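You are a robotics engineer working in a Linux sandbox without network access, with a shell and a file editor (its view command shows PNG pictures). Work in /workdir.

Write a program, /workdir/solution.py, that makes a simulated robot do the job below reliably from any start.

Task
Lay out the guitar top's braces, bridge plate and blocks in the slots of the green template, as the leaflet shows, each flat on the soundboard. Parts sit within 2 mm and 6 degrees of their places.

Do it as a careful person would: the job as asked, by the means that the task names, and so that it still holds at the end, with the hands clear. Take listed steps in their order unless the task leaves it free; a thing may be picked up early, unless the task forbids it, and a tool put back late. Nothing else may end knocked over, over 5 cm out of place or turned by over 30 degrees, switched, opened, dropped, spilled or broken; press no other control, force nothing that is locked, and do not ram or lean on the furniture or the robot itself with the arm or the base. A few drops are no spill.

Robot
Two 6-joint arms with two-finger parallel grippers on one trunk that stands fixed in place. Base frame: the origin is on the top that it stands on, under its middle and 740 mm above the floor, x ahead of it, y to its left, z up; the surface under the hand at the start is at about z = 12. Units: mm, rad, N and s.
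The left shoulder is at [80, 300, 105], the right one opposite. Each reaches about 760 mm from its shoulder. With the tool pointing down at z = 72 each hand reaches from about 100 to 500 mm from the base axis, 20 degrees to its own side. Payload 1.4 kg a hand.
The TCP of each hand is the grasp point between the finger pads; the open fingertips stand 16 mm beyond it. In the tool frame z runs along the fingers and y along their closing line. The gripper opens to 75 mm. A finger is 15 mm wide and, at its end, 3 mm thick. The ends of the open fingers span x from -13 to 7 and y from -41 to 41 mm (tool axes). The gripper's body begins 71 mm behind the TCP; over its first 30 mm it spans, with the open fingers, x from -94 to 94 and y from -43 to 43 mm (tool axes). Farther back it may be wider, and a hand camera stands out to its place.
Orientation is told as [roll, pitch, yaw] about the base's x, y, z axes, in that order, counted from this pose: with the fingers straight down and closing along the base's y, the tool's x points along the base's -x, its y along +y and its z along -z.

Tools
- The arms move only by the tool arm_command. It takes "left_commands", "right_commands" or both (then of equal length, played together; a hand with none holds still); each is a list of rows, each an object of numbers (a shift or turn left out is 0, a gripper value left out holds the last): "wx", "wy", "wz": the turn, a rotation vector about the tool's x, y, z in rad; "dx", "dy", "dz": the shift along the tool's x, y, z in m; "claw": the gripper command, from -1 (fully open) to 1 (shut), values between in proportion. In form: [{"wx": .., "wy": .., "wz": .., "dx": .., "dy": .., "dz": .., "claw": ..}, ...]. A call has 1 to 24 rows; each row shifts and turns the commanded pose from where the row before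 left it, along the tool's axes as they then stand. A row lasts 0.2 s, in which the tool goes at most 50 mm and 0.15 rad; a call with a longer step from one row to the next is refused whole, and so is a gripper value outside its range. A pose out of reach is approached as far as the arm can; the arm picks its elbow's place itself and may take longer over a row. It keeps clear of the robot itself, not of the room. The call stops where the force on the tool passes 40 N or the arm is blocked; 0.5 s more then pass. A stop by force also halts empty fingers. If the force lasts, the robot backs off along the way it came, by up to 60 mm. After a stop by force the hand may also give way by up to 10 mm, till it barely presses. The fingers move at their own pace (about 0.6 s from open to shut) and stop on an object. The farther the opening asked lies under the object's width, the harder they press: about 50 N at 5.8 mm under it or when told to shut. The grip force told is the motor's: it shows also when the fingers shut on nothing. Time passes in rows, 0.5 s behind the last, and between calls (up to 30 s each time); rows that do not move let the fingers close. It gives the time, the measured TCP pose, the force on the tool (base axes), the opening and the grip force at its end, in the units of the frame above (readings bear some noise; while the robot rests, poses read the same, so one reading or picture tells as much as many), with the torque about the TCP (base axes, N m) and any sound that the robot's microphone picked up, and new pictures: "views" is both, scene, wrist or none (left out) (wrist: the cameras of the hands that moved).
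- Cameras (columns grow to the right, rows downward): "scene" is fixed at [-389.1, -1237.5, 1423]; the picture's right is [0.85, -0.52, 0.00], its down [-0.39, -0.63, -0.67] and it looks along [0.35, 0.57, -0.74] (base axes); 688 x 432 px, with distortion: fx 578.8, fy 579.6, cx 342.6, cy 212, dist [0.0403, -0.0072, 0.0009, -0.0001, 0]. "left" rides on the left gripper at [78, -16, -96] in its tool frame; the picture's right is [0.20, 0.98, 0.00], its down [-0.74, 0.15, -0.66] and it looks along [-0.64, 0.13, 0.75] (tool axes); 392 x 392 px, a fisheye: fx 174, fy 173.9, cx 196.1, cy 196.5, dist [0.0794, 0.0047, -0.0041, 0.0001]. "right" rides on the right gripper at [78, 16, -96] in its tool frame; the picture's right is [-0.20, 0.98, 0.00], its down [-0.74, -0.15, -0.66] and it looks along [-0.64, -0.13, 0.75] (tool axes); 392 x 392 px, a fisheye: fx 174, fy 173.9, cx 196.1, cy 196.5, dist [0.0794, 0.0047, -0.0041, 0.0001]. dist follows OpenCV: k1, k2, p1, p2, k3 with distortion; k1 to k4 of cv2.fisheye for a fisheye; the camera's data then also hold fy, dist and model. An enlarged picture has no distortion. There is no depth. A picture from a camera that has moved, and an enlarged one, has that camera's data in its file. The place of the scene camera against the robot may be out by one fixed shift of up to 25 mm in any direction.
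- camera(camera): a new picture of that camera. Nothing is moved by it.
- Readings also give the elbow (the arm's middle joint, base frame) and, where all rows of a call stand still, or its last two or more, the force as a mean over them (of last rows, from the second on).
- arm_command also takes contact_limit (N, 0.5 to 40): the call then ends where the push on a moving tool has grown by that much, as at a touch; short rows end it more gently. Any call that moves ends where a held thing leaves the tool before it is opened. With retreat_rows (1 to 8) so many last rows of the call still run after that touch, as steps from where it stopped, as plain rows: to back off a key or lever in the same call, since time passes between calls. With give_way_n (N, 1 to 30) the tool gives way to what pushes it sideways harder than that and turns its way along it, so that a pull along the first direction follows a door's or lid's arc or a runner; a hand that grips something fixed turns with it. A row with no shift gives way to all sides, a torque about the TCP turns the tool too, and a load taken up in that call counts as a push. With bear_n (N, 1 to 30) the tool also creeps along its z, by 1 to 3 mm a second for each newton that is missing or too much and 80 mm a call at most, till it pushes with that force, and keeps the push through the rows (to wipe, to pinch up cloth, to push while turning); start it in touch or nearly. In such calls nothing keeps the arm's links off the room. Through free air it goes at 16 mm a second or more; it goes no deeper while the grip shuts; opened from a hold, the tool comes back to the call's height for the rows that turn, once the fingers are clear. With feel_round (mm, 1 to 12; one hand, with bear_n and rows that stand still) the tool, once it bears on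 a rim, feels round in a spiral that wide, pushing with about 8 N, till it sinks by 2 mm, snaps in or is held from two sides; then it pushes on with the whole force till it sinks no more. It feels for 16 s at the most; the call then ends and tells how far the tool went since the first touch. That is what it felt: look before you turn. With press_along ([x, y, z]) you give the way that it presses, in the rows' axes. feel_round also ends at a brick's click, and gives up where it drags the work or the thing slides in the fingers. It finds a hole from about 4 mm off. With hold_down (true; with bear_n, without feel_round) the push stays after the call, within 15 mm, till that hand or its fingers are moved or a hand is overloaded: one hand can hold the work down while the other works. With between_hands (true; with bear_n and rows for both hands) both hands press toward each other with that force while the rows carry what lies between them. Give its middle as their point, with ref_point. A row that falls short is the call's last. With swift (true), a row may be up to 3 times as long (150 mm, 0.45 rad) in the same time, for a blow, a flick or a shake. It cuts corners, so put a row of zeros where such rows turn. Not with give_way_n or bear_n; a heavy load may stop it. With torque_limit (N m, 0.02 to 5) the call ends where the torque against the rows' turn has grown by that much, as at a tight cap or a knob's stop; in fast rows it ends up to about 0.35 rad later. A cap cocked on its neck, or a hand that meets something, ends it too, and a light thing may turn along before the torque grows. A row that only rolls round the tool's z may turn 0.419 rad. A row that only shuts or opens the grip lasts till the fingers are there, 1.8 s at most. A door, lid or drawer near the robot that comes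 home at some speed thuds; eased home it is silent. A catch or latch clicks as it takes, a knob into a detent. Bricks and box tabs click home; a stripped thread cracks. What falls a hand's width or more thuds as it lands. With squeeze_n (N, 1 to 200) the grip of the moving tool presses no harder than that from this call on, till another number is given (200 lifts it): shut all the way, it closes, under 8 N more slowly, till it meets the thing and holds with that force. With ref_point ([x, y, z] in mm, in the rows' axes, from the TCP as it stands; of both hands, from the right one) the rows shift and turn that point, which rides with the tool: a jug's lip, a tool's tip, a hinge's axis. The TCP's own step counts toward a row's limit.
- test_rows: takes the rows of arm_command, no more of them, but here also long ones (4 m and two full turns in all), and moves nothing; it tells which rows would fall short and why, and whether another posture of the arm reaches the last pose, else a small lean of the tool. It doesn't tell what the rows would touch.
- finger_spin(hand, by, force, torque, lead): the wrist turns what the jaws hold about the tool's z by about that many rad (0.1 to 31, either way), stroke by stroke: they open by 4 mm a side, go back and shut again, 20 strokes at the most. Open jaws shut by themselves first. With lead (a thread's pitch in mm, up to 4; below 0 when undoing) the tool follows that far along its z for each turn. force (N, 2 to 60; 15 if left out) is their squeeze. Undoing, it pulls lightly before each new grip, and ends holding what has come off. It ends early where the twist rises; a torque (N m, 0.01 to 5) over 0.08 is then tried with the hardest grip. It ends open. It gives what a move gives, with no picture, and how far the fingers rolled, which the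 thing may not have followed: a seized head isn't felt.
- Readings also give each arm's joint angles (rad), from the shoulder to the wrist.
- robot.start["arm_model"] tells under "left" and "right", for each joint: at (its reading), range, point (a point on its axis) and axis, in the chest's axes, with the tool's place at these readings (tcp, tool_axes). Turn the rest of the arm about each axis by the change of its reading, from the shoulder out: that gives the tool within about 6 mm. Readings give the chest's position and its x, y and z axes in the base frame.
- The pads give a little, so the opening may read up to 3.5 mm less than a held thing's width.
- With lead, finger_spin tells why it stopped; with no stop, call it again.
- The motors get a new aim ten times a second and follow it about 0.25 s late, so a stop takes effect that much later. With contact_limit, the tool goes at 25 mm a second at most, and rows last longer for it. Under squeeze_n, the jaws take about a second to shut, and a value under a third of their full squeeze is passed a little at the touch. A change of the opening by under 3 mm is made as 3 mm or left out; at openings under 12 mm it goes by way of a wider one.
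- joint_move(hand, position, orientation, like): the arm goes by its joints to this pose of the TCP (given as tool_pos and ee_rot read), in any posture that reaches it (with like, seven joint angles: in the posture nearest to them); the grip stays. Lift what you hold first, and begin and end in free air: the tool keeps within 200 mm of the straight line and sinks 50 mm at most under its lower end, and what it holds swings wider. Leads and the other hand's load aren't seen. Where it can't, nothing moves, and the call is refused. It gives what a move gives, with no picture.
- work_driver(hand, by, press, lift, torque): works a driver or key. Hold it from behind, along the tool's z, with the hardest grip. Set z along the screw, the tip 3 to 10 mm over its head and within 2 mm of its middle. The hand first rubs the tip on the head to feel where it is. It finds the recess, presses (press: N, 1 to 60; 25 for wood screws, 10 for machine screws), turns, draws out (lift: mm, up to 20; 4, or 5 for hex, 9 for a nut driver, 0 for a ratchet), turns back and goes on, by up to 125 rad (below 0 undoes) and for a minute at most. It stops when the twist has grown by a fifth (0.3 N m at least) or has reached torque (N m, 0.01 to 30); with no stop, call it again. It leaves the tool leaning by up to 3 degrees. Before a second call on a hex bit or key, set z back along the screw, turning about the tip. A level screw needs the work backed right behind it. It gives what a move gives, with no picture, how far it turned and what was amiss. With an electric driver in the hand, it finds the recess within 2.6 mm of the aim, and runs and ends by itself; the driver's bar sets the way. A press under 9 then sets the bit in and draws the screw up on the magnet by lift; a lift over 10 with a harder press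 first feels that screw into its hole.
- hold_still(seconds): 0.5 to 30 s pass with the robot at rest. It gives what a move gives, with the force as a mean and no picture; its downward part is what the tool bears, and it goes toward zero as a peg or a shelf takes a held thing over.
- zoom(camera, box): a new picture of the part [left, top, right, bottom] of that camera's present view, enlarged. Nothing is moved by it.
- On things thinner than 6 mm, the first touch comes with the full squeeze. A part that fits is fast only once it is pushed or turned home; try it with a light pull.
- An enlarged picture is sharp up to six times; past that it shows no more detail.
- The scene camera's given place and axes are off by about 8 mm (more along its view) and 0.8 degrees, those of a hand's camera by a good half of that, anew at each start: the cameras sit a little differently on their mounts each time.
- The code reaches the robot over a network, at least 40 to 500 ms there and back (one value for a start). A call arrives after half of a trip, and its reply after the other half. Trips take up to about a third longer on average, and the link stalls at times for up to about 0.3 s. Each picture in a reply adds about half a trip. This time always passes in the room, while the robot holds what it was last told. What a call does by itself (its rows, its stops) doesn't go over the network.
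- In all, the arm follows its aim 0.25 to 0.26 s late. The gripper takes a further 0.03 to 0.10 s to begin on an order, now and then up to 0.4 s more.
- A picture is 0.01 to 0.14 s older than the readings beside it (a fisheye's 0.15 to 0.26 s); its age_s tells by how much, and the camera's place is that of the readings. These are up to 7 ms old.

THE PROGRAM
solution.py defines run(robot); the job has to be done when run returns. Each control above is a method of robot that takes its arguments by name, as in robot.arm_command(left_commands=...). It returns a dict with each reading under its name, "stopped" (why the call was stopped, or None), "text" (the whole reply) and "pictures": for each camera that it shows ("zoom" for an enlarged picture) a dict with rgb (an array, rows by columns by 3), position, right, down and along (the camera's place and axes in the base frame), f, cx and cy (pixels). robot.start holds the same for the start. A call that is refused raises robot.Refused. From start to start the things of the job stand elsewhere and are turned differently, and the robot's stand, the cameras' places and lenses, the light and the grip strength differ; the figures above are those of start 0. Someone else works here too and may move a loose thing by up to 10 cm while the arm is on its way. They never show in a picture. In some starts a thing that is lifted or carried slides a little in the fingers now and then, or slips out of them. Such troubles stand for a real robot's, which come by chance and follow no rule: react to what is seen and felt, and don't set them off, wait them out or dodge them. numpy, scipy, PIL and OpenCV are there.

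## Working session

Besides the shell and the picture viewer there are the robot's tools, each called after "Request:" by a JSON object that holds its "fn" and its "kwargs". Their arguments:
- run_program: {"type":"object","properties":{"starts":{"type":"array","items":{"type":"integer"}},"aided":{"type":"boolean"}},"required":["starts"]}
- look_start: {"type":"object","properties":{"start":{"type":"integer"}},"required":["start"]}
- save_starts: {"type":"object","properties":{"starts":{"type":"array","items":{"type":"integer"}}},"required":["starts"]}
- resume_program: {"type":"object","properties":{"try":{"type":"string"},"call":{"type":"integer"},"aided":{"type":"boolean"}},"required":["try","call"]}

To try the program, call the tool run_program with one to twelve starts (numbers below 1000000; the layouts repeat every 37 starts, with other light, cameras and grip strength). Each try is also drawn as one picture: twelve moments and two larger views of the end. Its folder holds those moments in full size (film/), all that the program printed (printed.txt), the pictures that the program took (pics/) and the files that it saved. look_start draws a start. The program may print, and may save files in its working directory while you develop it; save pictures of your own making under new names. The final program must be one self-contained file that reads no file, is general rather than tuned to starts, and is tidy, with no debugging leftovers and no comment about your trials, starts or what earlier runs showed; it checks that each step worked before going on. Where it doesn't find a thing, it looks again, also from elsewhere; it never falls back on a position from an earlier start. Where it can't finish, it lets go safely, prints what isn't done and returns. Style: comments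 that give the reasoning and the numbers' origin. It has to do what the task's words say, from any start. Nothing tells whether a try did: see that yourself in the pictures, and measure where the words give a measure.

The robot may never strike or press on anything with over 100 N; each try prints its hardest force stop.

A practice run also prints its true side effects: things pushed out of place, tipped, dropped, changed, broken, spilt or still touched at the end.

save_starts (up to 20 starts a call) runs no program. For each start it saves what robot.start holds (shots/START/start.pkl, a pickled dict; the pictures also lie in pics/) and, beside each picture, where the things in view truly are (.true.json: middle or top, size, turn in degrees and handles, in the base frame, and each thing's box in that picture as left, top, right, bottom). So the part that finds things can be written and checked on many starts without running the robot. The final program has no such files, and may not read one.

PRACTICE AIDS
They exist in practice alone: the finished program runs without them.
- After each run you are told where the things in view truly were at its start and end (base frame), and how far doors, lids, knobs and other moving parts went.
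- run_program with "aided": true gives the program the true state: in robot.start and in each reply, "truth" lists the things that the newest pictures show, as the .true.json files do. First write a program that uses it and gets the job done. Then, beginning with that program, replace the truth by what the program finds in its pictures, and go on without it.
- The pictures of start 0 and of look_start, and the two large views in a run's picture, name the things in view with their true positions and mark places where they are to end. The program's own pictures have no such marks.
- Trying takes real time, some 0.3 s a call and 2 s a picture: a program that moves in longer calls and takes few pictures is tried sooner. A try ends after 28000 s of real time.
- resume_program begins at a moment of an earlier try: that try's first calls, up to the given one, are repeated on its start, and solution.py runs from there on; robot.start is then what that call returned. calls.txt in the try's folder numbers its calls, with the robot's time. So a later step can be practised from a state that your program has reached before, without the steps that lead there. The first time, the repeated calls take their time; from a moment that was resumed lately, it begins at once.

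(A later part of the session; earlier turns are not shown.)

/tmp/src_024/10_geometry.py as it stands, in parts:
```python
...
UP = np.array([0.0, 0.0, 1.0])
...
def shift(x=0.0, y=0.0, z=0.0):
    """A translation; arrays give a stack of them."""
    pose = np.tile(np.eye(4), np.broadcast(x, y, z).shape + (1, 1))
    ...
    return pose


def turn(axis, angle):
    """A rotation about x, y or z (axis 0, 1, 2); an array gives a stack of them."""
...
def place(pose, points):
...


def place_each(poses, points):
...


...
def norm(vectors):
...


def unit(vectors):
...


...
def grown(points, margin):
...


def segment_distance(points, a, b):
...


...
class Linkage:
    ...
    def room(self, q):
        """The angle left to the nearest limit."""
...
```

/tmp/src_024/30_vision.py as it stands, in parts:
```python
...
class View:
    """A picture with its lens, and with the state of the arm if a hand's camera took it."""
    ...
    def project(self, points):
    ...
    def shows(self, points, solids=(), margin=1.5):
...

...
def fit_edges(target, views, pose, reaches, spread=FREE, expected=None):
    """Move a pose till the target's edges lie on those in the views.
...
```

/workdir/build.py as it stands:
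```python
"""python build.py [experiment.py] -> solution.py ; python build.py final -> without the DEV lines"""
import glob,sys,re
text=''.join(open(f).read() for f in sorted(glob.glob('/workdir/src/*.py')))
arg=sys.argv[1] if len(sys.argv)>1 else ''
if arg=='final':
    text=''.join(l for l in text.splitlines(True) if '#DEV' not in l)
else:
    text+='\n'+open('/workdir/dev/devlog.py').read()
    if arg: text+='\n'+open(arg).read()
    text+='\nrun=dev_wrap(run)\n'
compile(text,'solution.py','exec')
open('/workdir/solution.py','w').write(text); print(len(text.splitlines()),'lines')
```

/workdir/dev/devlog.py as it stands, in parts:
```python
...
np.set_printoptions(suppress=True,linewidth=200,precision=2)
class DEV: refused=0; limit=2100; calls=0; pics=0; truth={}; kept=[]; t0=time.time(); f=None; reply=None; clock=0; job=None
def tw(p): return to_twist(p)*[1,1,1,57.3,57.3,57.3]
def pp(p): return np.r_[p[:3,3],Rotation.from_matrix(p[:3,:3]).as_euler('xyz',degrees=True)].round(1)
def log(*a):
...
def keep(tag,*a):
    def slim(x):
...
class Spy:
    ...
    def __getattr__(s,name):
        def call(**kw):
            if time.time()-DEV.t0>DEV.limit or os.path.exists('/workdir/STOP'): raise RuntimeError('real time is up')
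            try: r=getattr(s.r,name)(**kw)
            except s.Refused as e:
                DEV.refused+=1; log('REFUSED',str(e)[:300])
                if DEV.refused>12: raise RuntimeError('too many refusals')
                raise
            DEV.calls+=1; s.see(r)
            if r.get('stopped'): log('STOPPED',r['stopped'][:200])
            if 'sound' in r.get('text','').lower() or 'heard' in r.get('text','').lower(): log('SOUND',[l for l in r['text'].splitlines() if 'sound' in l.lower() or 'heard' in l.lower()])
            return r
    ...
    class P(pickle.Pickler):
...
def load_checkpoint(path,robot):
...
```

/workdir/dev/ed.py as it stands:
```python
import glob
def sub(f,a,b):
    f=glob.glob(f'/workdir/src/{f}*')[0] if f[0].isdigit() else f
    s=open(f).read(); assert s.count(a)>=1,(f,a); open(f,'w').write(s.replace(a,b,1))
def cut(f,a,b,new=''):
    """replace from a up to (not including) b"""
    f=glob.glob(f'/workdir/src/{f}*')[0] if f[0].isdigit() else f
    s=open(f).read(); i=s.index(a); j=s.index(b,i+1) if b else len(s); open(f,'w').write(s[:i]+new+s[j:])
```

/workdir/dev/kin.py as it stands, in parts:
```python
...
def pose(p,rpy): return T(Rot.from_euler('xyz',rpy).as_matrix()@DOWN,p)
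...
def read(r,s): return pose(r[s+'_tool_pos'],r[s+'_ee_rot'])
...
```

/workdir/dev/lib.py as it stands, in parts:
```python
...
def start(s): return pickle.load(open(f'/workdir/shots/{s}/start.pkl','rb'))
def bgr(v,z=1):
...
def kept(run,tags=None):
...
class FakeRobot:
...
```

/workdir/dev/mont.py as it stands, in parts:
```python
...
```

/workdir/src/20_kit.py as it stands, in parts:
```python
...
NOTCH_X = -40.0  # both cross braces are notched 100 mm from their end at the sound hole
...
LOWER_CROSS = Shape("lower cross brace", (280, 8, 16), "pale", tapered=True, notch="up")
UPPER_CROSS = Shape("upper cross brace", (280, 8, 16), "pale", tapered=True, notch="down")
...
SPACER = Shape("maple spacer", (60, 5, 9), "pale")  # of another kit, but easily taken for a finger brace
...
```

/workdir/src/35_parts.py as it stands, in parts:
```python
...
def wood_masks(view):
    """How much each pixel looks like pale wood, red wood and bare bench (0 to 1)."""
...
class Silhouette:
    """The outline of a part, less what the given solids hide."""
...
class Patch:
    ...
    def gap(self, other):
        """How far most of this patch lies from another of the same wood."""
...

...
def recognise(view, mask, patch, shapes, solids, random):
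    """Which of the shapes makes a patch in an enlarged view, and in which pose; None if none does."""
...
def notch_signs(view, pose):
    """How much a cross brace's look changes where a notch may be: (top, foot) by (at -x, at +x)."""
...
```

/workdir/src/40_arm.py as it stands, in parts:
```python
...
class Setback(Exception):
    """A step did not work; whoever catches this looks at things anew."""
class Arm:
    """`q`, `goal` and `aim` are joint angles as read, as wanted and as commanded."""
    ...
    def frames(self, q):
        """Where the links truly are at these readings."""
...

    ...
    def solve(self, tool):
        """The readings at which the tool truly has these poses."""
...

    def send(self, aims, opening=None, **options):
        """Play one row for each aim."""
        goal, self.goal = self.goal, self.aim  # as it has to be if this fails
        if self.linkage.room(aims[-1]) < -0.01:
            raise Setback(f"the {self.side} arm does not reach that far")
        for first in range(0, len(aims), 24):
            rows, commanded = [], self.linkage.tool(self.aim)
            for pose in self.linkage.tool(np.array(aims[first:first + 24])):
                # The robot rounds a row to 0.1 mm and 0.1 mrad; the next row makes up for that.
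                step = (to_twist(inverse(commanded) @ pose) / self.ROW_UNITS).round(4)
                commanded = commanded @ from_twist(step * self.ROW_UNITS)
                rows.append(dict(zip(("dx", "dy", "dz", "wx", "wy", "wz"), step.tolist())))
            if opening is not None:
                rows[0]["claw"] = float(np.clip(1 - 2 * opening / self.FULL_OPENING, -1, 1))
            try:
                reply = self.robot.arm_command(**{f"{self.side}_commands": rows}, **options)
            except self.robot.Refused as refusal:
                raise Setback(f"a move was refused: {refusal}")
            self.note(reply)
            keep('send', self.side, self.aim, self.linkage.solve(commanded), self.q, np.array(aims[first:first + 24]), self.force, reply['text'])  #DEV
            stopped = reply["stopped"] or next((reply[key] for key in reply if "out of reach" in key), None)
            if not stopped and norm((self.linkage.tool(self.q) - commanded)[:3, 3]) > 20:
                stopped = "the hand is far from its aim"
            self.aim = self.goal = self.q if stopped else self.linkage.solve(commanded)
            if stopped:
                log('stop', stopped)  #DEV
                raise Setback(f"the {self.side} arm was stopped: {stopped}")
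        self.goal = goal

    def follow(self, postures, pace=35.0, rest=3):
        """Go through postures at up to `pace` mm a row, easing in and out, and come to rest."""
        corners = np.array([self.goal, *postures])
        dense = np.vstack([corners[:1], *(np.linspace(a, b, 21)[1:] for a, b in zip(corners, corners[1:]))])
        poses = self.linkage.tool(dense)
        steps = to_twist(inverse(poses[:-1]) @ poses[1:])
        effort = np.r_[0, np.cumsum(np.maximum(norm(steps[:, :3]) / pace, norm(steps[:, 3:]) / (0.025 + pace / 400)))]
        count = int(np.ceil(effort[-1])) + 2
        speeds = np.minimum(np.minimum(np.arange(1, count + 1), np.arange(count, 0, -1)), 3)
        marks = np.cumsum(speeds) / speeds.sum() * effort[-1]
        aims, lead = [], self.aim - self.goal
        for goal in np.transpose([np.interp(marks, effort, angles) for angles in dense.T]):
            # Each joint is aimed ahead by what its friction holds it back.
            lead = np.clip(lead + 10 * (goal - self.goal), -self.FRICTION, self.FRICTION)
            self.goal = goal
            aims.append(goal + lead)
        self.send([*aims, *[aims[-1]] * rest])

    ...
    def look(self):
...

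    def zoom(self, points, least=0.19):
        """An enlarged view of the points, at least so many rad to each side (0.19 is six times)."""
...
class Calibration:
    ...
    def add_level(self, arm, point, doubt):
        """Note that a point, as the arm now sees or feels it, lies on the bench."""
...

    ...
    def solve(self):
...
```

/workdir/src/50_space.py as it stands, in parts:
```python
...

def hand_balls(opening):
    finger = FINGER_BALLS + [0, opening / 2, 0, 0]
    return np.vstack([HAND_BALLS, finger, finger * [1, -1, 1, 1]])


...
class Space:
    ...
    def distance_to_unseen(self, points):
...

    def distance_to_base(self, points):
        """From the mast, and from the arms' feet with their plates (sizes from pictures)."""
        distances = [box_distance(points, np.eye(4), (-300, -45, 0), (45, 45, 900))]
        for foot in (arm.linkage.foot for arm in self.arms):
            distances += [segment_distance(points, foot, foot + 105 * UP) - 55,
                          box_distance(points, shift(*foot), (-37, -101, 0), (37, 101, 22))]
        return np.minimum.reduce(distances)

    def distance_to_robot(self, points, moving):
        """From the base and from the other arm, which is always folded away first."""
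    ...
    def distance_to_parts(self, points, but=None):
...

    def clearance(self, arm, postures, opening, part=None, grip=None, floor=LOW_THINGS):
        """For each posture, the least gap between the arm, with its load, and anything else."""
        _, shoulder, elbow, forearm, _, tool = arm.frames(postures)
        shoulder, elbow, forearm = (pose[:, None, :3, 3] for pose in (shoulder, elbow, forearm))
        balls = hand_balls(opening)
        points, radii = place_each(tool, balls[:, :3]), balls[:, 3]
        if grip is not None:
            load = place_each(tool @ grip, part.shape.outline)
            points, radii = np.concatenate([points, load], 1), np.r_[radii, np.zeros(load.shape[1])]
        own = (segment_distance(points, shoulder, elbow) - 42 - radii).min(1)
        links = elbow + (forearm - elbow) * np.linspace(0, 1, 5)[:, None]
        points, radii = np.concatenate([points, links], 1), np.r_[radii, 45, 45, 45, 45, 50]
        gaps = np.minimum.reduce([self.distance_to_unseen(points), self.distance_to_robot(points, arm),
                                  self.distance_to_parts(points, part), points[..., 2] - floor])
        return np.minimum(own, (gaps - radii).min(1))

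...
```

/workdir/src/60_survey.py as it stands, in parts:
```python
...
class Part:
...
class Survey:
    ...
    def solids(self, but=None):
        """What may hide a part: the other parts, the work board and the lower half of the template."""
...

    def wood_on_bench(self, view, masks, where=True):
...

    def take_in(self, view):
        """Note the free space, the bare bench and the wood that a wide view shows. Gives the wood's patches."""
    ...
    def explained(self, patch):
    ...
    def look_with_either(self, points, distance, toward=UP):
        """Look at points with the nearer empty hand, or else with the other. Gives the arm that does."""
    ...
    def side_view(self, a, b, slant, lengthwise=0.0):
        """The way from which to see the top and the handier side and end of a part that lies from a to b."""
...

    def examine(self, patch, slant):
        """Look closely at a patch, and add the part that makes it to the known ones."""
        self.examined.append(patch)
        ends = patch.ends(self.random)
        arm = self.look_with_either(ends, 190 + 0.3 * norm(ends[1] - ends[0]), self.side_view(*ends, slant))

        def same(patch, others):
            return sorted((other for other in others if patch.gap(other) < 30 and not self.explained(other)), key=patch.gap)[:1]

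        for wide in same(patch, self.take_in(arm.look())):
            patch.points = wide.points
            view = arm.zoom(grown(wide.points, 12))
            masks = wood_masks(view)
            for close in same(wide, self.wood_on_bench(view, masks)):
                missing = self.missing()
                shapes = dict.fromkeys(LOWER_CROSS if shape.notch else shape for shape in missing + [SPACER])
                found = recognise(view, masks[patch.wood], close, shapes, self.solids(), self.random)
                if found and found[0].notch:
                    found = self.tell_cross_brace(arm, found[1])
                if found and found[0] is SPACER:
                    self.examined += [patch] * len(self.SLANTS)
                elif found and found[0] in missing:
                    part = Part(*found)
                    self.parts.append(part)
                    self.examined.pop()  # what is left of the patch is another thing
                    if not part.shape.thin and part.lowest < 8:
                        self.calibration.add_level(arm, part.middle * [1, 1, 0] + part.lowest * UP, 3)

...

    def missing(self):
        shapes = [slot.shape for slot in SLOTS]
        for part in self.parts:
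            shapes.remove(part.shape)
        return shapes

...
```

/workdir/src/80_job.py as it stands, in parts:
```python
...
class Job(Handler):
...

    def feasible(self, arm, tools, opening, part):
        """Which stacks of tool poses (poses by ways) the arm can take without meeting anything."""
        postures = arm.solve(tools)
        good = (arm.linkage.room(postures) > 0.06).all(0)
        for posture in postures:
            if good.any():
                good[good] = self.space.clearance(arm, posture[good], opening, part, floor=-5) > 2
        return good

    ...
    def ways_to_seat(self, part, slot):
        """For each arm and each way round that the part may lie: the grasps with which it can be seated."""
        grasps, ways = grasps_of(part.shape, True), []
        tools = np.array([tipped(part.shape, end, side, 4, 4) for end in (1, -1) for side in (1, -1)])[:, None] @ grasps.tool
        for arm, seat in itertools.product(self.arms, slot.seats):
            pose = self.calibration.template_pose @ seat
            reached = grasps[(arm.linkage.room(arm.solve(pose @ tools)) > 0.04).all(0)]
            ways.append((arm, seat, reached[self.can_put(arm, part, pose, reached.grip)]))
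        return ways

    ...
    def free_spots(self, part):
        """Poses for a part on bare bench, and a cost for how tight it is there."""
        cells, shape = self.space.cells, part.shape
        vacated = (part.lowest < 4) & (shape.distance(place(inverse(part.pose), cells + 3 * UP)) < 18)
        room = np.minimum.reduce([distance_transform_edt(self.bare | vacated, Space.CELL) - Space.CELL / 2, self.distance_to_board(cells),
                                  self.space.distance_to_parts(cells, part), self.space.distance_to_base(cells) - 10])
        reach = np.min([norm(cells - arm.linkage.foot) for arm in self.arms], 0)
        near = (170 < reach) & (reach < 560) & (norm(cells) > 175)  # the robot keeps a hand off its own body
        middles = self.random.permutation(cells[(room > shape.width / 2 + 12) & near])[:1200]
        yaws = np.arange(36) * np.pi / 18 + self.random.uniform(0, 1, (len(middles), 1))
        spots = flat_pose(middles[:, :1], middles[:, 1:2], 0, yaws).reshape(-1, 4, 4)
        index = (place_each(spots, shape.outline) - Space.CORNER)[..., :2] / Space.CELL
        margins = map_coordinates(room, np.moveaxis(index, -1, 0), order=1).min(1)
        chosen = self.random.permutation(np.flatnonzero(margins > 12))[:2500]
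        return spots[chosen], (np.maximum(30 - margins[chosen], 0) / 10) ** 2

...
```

View /workdir/view/a.png

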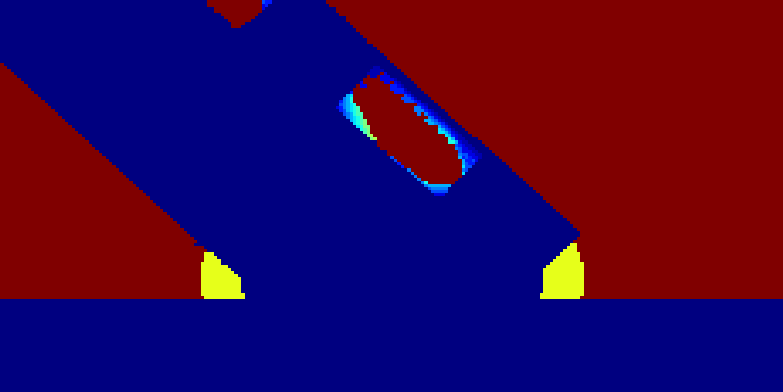

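```bash
cd /workdir/dev; cat > t26.py <<'E'
from lib import *
ims=[]
for s in (0,2,5,9):
    st=start(s); v=View(st['pictures']['scene']); z=4; im=bgr(v,z)
    best=None
    for side in ('left','right'):
        arm=Arm(FakeRobot(st),side); fr=arm.frames(arm.q)
        w=fr[3]@shift(z=-arm.linkage.lengths[2])
        for p,r,c in ((fr[3][:3,3],50,(0,255,0)),(place(w,(55,0,0)),42,(0,0,255)),(w[:3,3],50,(255,0,0)),(fr[2][:3,3],45,(0,255,0))):
            u=v.project(p); cv2.circle(im,(u*z).astype(int),int(z*r*v.focal[0]/norm(p-v.eye)),c,1)
        u=v.project(w[:3,3])
        if best is None or norm(w[:3,3]-v.eye)<best[0]: best=norm(w[:3,3]-v.eye),u
    u=(best[1]*z).astype(int); ims.append(cv2.getRectSubPix(im,(500,500),(float(u[0]),float(u[1]))))
cv2.imwrite('../view/a.png',np.hstack([cv2.resize(i,(380,380)) for i in ims]))
E
rm -f ../view/a.png; python t26.py
```

```text
(no output)
```

View /workdir/view/a.png

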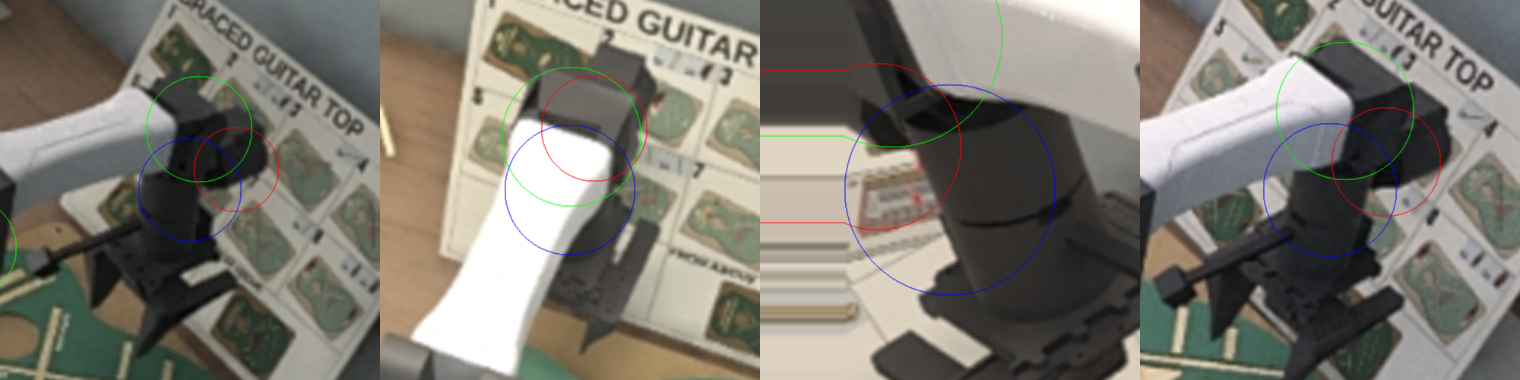

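```bash
cd /workdir; PYTHONPATH=dev python - <<'E'
from ed import *
sub('50','''        _, shoulder, elbow, forearm, _, tool = arm.frames(postures)
        shoulder, elbow, forearm = (pose[:, None, :3, 3] for pose in (shoulder, elbow, forearm))
''','''        _, shoulder, elbow, forearm, _, tool = arm.frames(postures)
        motor = place_each(forearm, WRIST_MOTOR[None])
        shoulder, elbow, forearm = (pose[:, None, :3, 3] for pose in (shoulder, elbow, forearm))
''')
sub('50','np.concatenate([points, links], 1), np.r_[radii, 45, 45, 45, 45, 50]','np.concatenate([points, links, motor], 1), np.r_[radii, 45, 45, 45, 45, 50, 48]')
sub('50','''

def hand_balls''','''WRIST_MOTOR = np.array([60.0, 0.0, -66.0])  # its middle, in the frame of the forearm's end


def hand_balls''')
sub('40','''                log('stop', stopped)  #DEV
''','''                log('stop', stopped)  #DEV
                passed = norm(np.array(aims) - self.q).argmin()
                if "blocked" in str(stopped) and passed > 0:  # back off along the way it came
                    self.send(aims[passed - 1::-1][:3])
                    self.goal = self.aim
''')
sub('40','''            aims.append(goal + lead)''','''            aims.append(np.clip(goal + lead, self.linkage.low, self.linkage.high))''')
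sub('40','''        corners = np.array([self.goal, *postures])
''','''        if self.linkage.room(postures[-1]) < -0.01:
            raise Setback(f"the {self.side} arm does not reach that far")
        corners = np.array([self.goal, *postures])
''')
sub('40','''        if self.linkage.room(aims[-1]) < -0.01:
            raise Setback(f"the {self.side} arm does not reach that far")
''','')
cut('60','    def examine(','    def missing(','''    def same_patch(self, patch, others):
        """The one of the other patches that shows the same thing."""
        near = [other for other in others if patch.gap(other) < 30 and not self.explained(other)]
        if not near:
            raise Setback("the patch has gone")
        return min(near, key=patch.gap)

    def examine(self, patch, slant):
        """Look closely at a patch, and add the part that makes it to the known ones."""
        self.examined.append(patch)
        for spare in (0, 25, 50):  # step back while the patch runs out of the picture
            a, b = patch.ends(self.random)
            ends = np.array([a, b]) + np.outer((-spare, spare), unit(b - a))
            arm = self.look_with_either(ends, 190 + 0.3 * norm(b - a) + spare, self.side_view(a, b, slant))
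            wide = self.same_patch(patch, self.take_in(arm.look()))
            patch.points = wide.points
            view = arm.zoom(grown(wide.points, 12))
            if view.shows(grown(wide.ends(self.random), 6)).all():
                break
        masks, missing = wood_masks(view), self.missing()
        close = self.same_patch(wide, self.wood_on_bench(view, masks))
        shapes = dict.fromkeys(LOWER_CROSS if shape.notch else shape for shape in missing + [SPACER])
        found = recognise(view, masks[patch.wood], close, shapes, self.solids(), self.random)
        if found and found[0].notch:
            found = self.tell_cross_brace(arm, Part(*found))
        if found and found[0] is SPACER:
            self.examined += [patch] * len(self.SLANTS)
        elif found and found[0] in missing:
            part = Part(*found)
            self.parts.append(part)
            self.examined.pop()  # what is left of the patch is another thing
            if not part.shape.thin and part.lowest < 8:
                self.calibration.add_level(arm, part.middle * [1, 1, 0] + part.lowest * UP, 3)

    def tell_cross_brace(self, arm, part):
        """Which cross brace lies there and in which pose, by its notch. One in its foot shows only from aslant."""
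        places = place(part.pose, [(NOTCH_X, 0, 8), (-NOTCH_X, 0, 8)])
        for slant in (None, 0.9, -0.9):
            if slant:
                arm = self.look_with_either(places, 190, self.side_view(*places, slant))
            view = arm.zoom(grown(places, 20))
            seen = fit_edges(Silhouette(part.shape, self.solids()), [view], part.pose, (4, 2, 1), (0.1, 3, 1, 0.01, 0.01, 0.01))
            signs = notch_signs(view, seen.pose)
            log('notch', signs.ravel(), pp(seen.pose))  #DEV
            keep('notch', view, seen.pose)  #DEV
            second, first = np.sort(signs.ravel())[-2:]
            face, end = np.unravel_index(signs.argmax(), (2, 2))
            if first > max(0.08, 2.5 * second):
                return (LOWER_CROSS, UPPER_CROSS)[face], part.pose @ turn(2, np.pi * end)
        raise Setback("the notch of a cross brace does not show")

''')
sub('80','(norm(cells) > 175)  #','(norm(cells) > 175) & (cells[..., 0] > 20)  #')
sub('dev/devlog.py','limit=2100','limit=9000')
sub('dev/devlog.py','DEV.refused>12','DEV.refused>30')
E
grep -n -B3 -A3 "WRIST_MOTOR = " src/50_space.py; grep -n "^39[34]\|^\[39[34]\]" runs/027_start33/log.txt | cut -c1-250; du -sh runs; df -h /workdir | tail -1; python build.py
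```

```text
10-FINGER_BALLS = np.array([(x, radius, z, radius) for z, back, radius in
11-                         ((14.4, -3.5, 1.6), (8, -10, 2.2), (0, -18, 3), (-14, -33, 4.2), (-28, -55, 7.5), (-45, -80, 11))
12-                         for x in np.linspace(back, FINGERTIP_X[1] - radius, 3)])
13:WRIST_MOTOR = np.array([60.0, 0.0, -66.0])  # its middle, in the frame of the forearm's end
14-
15-
16-def hand_balls(opening):
338:[393] glide off [1.3 -0.2 1.9] dq [-155. 207. -144. 119. 199. 82.] F [1.4 -0.9 0.6]
339:[394] stop row 7 (row 7: the arm would meet the robot's body; short by 4.0 mm and 0.017 rad)
340:[394] SETBACK the right arm was stopped: row 7 (row 7: the arm would meet the robot's body; short by 4.0 mm and 0.017 rad)
341:[394] ===== 3 upper cross brace
4.8G	runs
/dev/vda        252G  6.5G   75G   8% /
2013 lines
```

```bash
cd /workdir; awk -F'[][]' '$2>=384 && $2<=402' runs/027_start33/log.txt | grep -v box | cut -c1-170; cd dev; cat > t26.py <<'E'
from lib import *
for t,n,side,a0,a1,q,aims,F,text in kept('027_start33',lambda t,n:t=='send' and 389<=n<=394):
    print(n,side,'from',a0,'to',a1,'\n   q',q)
    if n==393: print(text)
E
python t26.py
```

```text
[384] shut 6.7 [2.2 -2.8 -1.6 0.3 0.1 -0.5] 54.9
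[386] track upper cross brace 1.0 42 [1.6 0.1 0.1 -0.3 -0.3 0.3] z 43.31
[389] glide off [-1.9 0.8 0.4] dq [5. -4. -0. 7. 0. -5.] F [-0.3 0.5 1.7]
[390] settle [0.3 2.11 0.02 -0.59 0.39 0.12]
[392] track upper cross brace 0.98 41 [0. -0. -0. -0. 0.1 0. ] z 38.47
[392] sight right 0.89 528 [0.77 -0.25 0.6 0.04 -0.06 0.02]
[393] glide off [1.3 -0.2 1.9] dq [-155. 207. -144. 119. 199. 82.] F [1.4 -0.9 0.6]
[394] stop row 7 (row 7: the arm would meet the robot's body; short by 4.0 mm and 0.017 rad)
[394] SETBACK the right arm was stopped: row 7 (row 7: the arm would meet the robot's body; short by 4.0 mm and 0.017 rad)
[394] ===== 3 upper cross brace
[398] settle [1.54 0.53 -0.15 -0.1 -0.38 0.4 ]
[399] glide off [-0.4 1.4 -0.9] dq [-7. -5. 6. -1. -0. 5.] F [-1. -0.5 2.7]
[400] glide off [0. 0.6 -0.4] dq [-1. -5. 4. -2. -1. -1.] F [0.6 0.3 2. ]
[401] glide off [-0.8 1.3 -0.4] dq [-9. -3. 3. 1. 0. 3.] F [0.2 0.1 2.2]
[402] glide off [0.1 1.8 -0.3] dq [-5. -7. 4. 3. -1. 0.] F [-0.6 -0.3 2.7]
389 right from [ 0.25 -0.5   2.19  1.06  0.23  0.49] to [ 0.25 -0.49  2.22  1.03  0.23  0.49] 
   q [ 0.25 -0.5   2.22  1.04  0.22  0.48]
390 right from [ 0.25 -0.49  2.22  1.03  0.23  0.49] to [ 0.25 -0.5   2.22  1.04  0.22  0.49] 
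   q [ 0.25 -0.49  2.21  1.05  0.23  0.48]
393 right from [ 0.25 -0.49  2.21  1.05  0.23  0.48] to [ 0.46 -0.78  2.41  0.87 -0.05  0.36] 
   q [ 0.3  -0.57  2.26  1.    0.16  0.45]
clock: 707.7
left_tool_pos: [107.5, 465.4, 288.7]
left_ee_rot: [-0.005, -0.649, 1.298]
left_ft_force: [-0.3, 0.1, 0.2]
left_torque: [0.0, 0.04, 0.01]
left_width: 21.6
left_grip_force: 0.0
left_joint angles: [-1.293, -0.552, 0.0, 1.587, 1.457, 1.567, 0.003]
left_elbow: [27.9, 186.0, 330.0]
right_tool_pos: [244.9, -234.1, 61.5]
right_ee_rot: [-0.066, -0.468, 0.808]
right_ft_force: [1.4, -0.9, 0.6]
right_torque: [0.01, 0.07, 0.04]
right_width: 6.7
right_grip_force: 54.7
right_joint angles: [0.305, -0.571, 0.0, 2.506, 0.761, 1.412, -0.45]
right_elbow: [-57.0, -337.0, 327.1]
right joints allow a turn about the tool's z of: [0.0, -1.745]
chest position: [0.0, -0.1, 105.0]
chest axes: [[1.0, 0.0, 0.0], [0.0, 1.0, 0.0], [0.0, 0.0, 1.0]]
394 right from [ 0.46 -0.78  2.41  0.87 -0.05  0.36] to [ 0.54 -0.79  2.45  0.86 -0.09  0.3 ] 
   q [ 0.3  -0.57  2.27  1.    0.16  0.45]
```

```bash
cd /workdir; grep -l "robot's body" runs/*/log.txt; cd dev; cat > t26.py <<'E'
from lib import *
job=load_checkpoint(sorted(glob.glob('/workdir/runs/027_start33/cp/3*.pkl'))[0],FakeRobot(None))[0]
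for run in ['027_start33']+[p.split('/')[3] for p in glob.glob('/workdir/runs/*/log.txt') if "robot's body" in open(p).read() and '027' not in p]:
  for t,n,side,a0,a1,q,aims,F,text in kept(run,lambda t,n:t=='send'):
    if "robot's body" not in text: continue
    arm=job.arms[side=='right']
    _, shoulder, elbow, forearm, _, tool = arm.linkage.frames(q)
    b=hand_balls(10); P=place(tool,b[:,:3])
    own=segment_distance(P,shoulder[:3,3],elbow[:3,3])-42-b[:,3]; base=job.space.distance_to_base(P)-b[:,3]
    print(run,n,q,'own',own.min().round(),own.argmin(),'base',base.min().round(),base.argmin(),P[base.argmin()].round(),arm.linkage.foot)
E
python t26.py | head -20
```

```text
runs/024_start7/log.txt
runs/027_start33/log.txt
027_start33 394 [ 0.3  -0.57  2.27  1.    0.16  0.45] own 5.0 12 base 10.0 12 [ 146. -307.  115.] [  60.  -300.1    0. ]
024_start7 1302 [-0.82 -0.39  2.37  1.3   0.11 -0.82] own 7.0 6 base 11.0 6 [ 130. -351.   90.] [  60.  -300.1    0. ]
024_start7 1305 [-0.82 -0.39  2.37  1.3   0.11 -0.82] own 7.0 6 base 12.0 6 [ 131. -351.   91.] [  60.  -300.1    0. ]
024_start7 1308 [-0.81 -0.39  2.37  1.3   0.11 -0.83] own 7.0 6 base 12.0 6 [ 131. -351.   91.] [  60.  -300.1    0. ]
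024_start7 1311 [-0.82 -0.4   2.36  1.29  0.12 -0.83] own 10.0 6 base 15.0 6 [ 133. -353.   90.] [  60.  -300.1    0. ]
```

```bash
cd /workdir; PYTHONPATH=dev python - <<'E'
from ed import *
sub('50','foot + 105 * UP) - 55,','foot + 105 * UP) - 66,')
sub('50','''        own = (segment_distance(points, shoulder, elbow) - 42 - radii).min(1)
''','''        own = (segment_distance(points, shoulder, elbow) - 50 - radii).min(1)
''')
sub('50','''        gaps = np.minimum.reduce([self.distance_to_unseen(points), self.distance_to_robot(points, arm),
                                  self.distance_to_parts(points, part), points[..., 2] - floor])
''','''        gaps = np.minimum(self.distance_to_unseen(points), self.distance_to_robot(points, arm))
        if floor is not None:
            gaps = np.minimum.reduce([gaps, self.distance_to_parts(points, part), points[..., 2] - floor])
''')
sub('50','''and anything else."""''','''and anything else.

        Without a floor, the low things on the bench are left out.
        """''')
sub('80','''    def feasible(self, arm, tools, opening, part):''','''    def feasible(self, arm, tools, opening, part, floor=-5.0):''')
sub('80','opening, part, floor=-5) > 2','opening, part, floor=floor) > 2')
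sub('80','(arm.linkage.room(postures) > 0.06).all(0)','(arm.linkage.room(postures) > 0.05).all(0)')
sub('80','grasps[(arm.linkage.room(arm.solve(pose @ tools)) > 0.04).all(0)]','grasps[self.feasible(arm, pose @ tools, part.shape.width, part, None)]')
E
python build.py
```

```text
2017 lines
```

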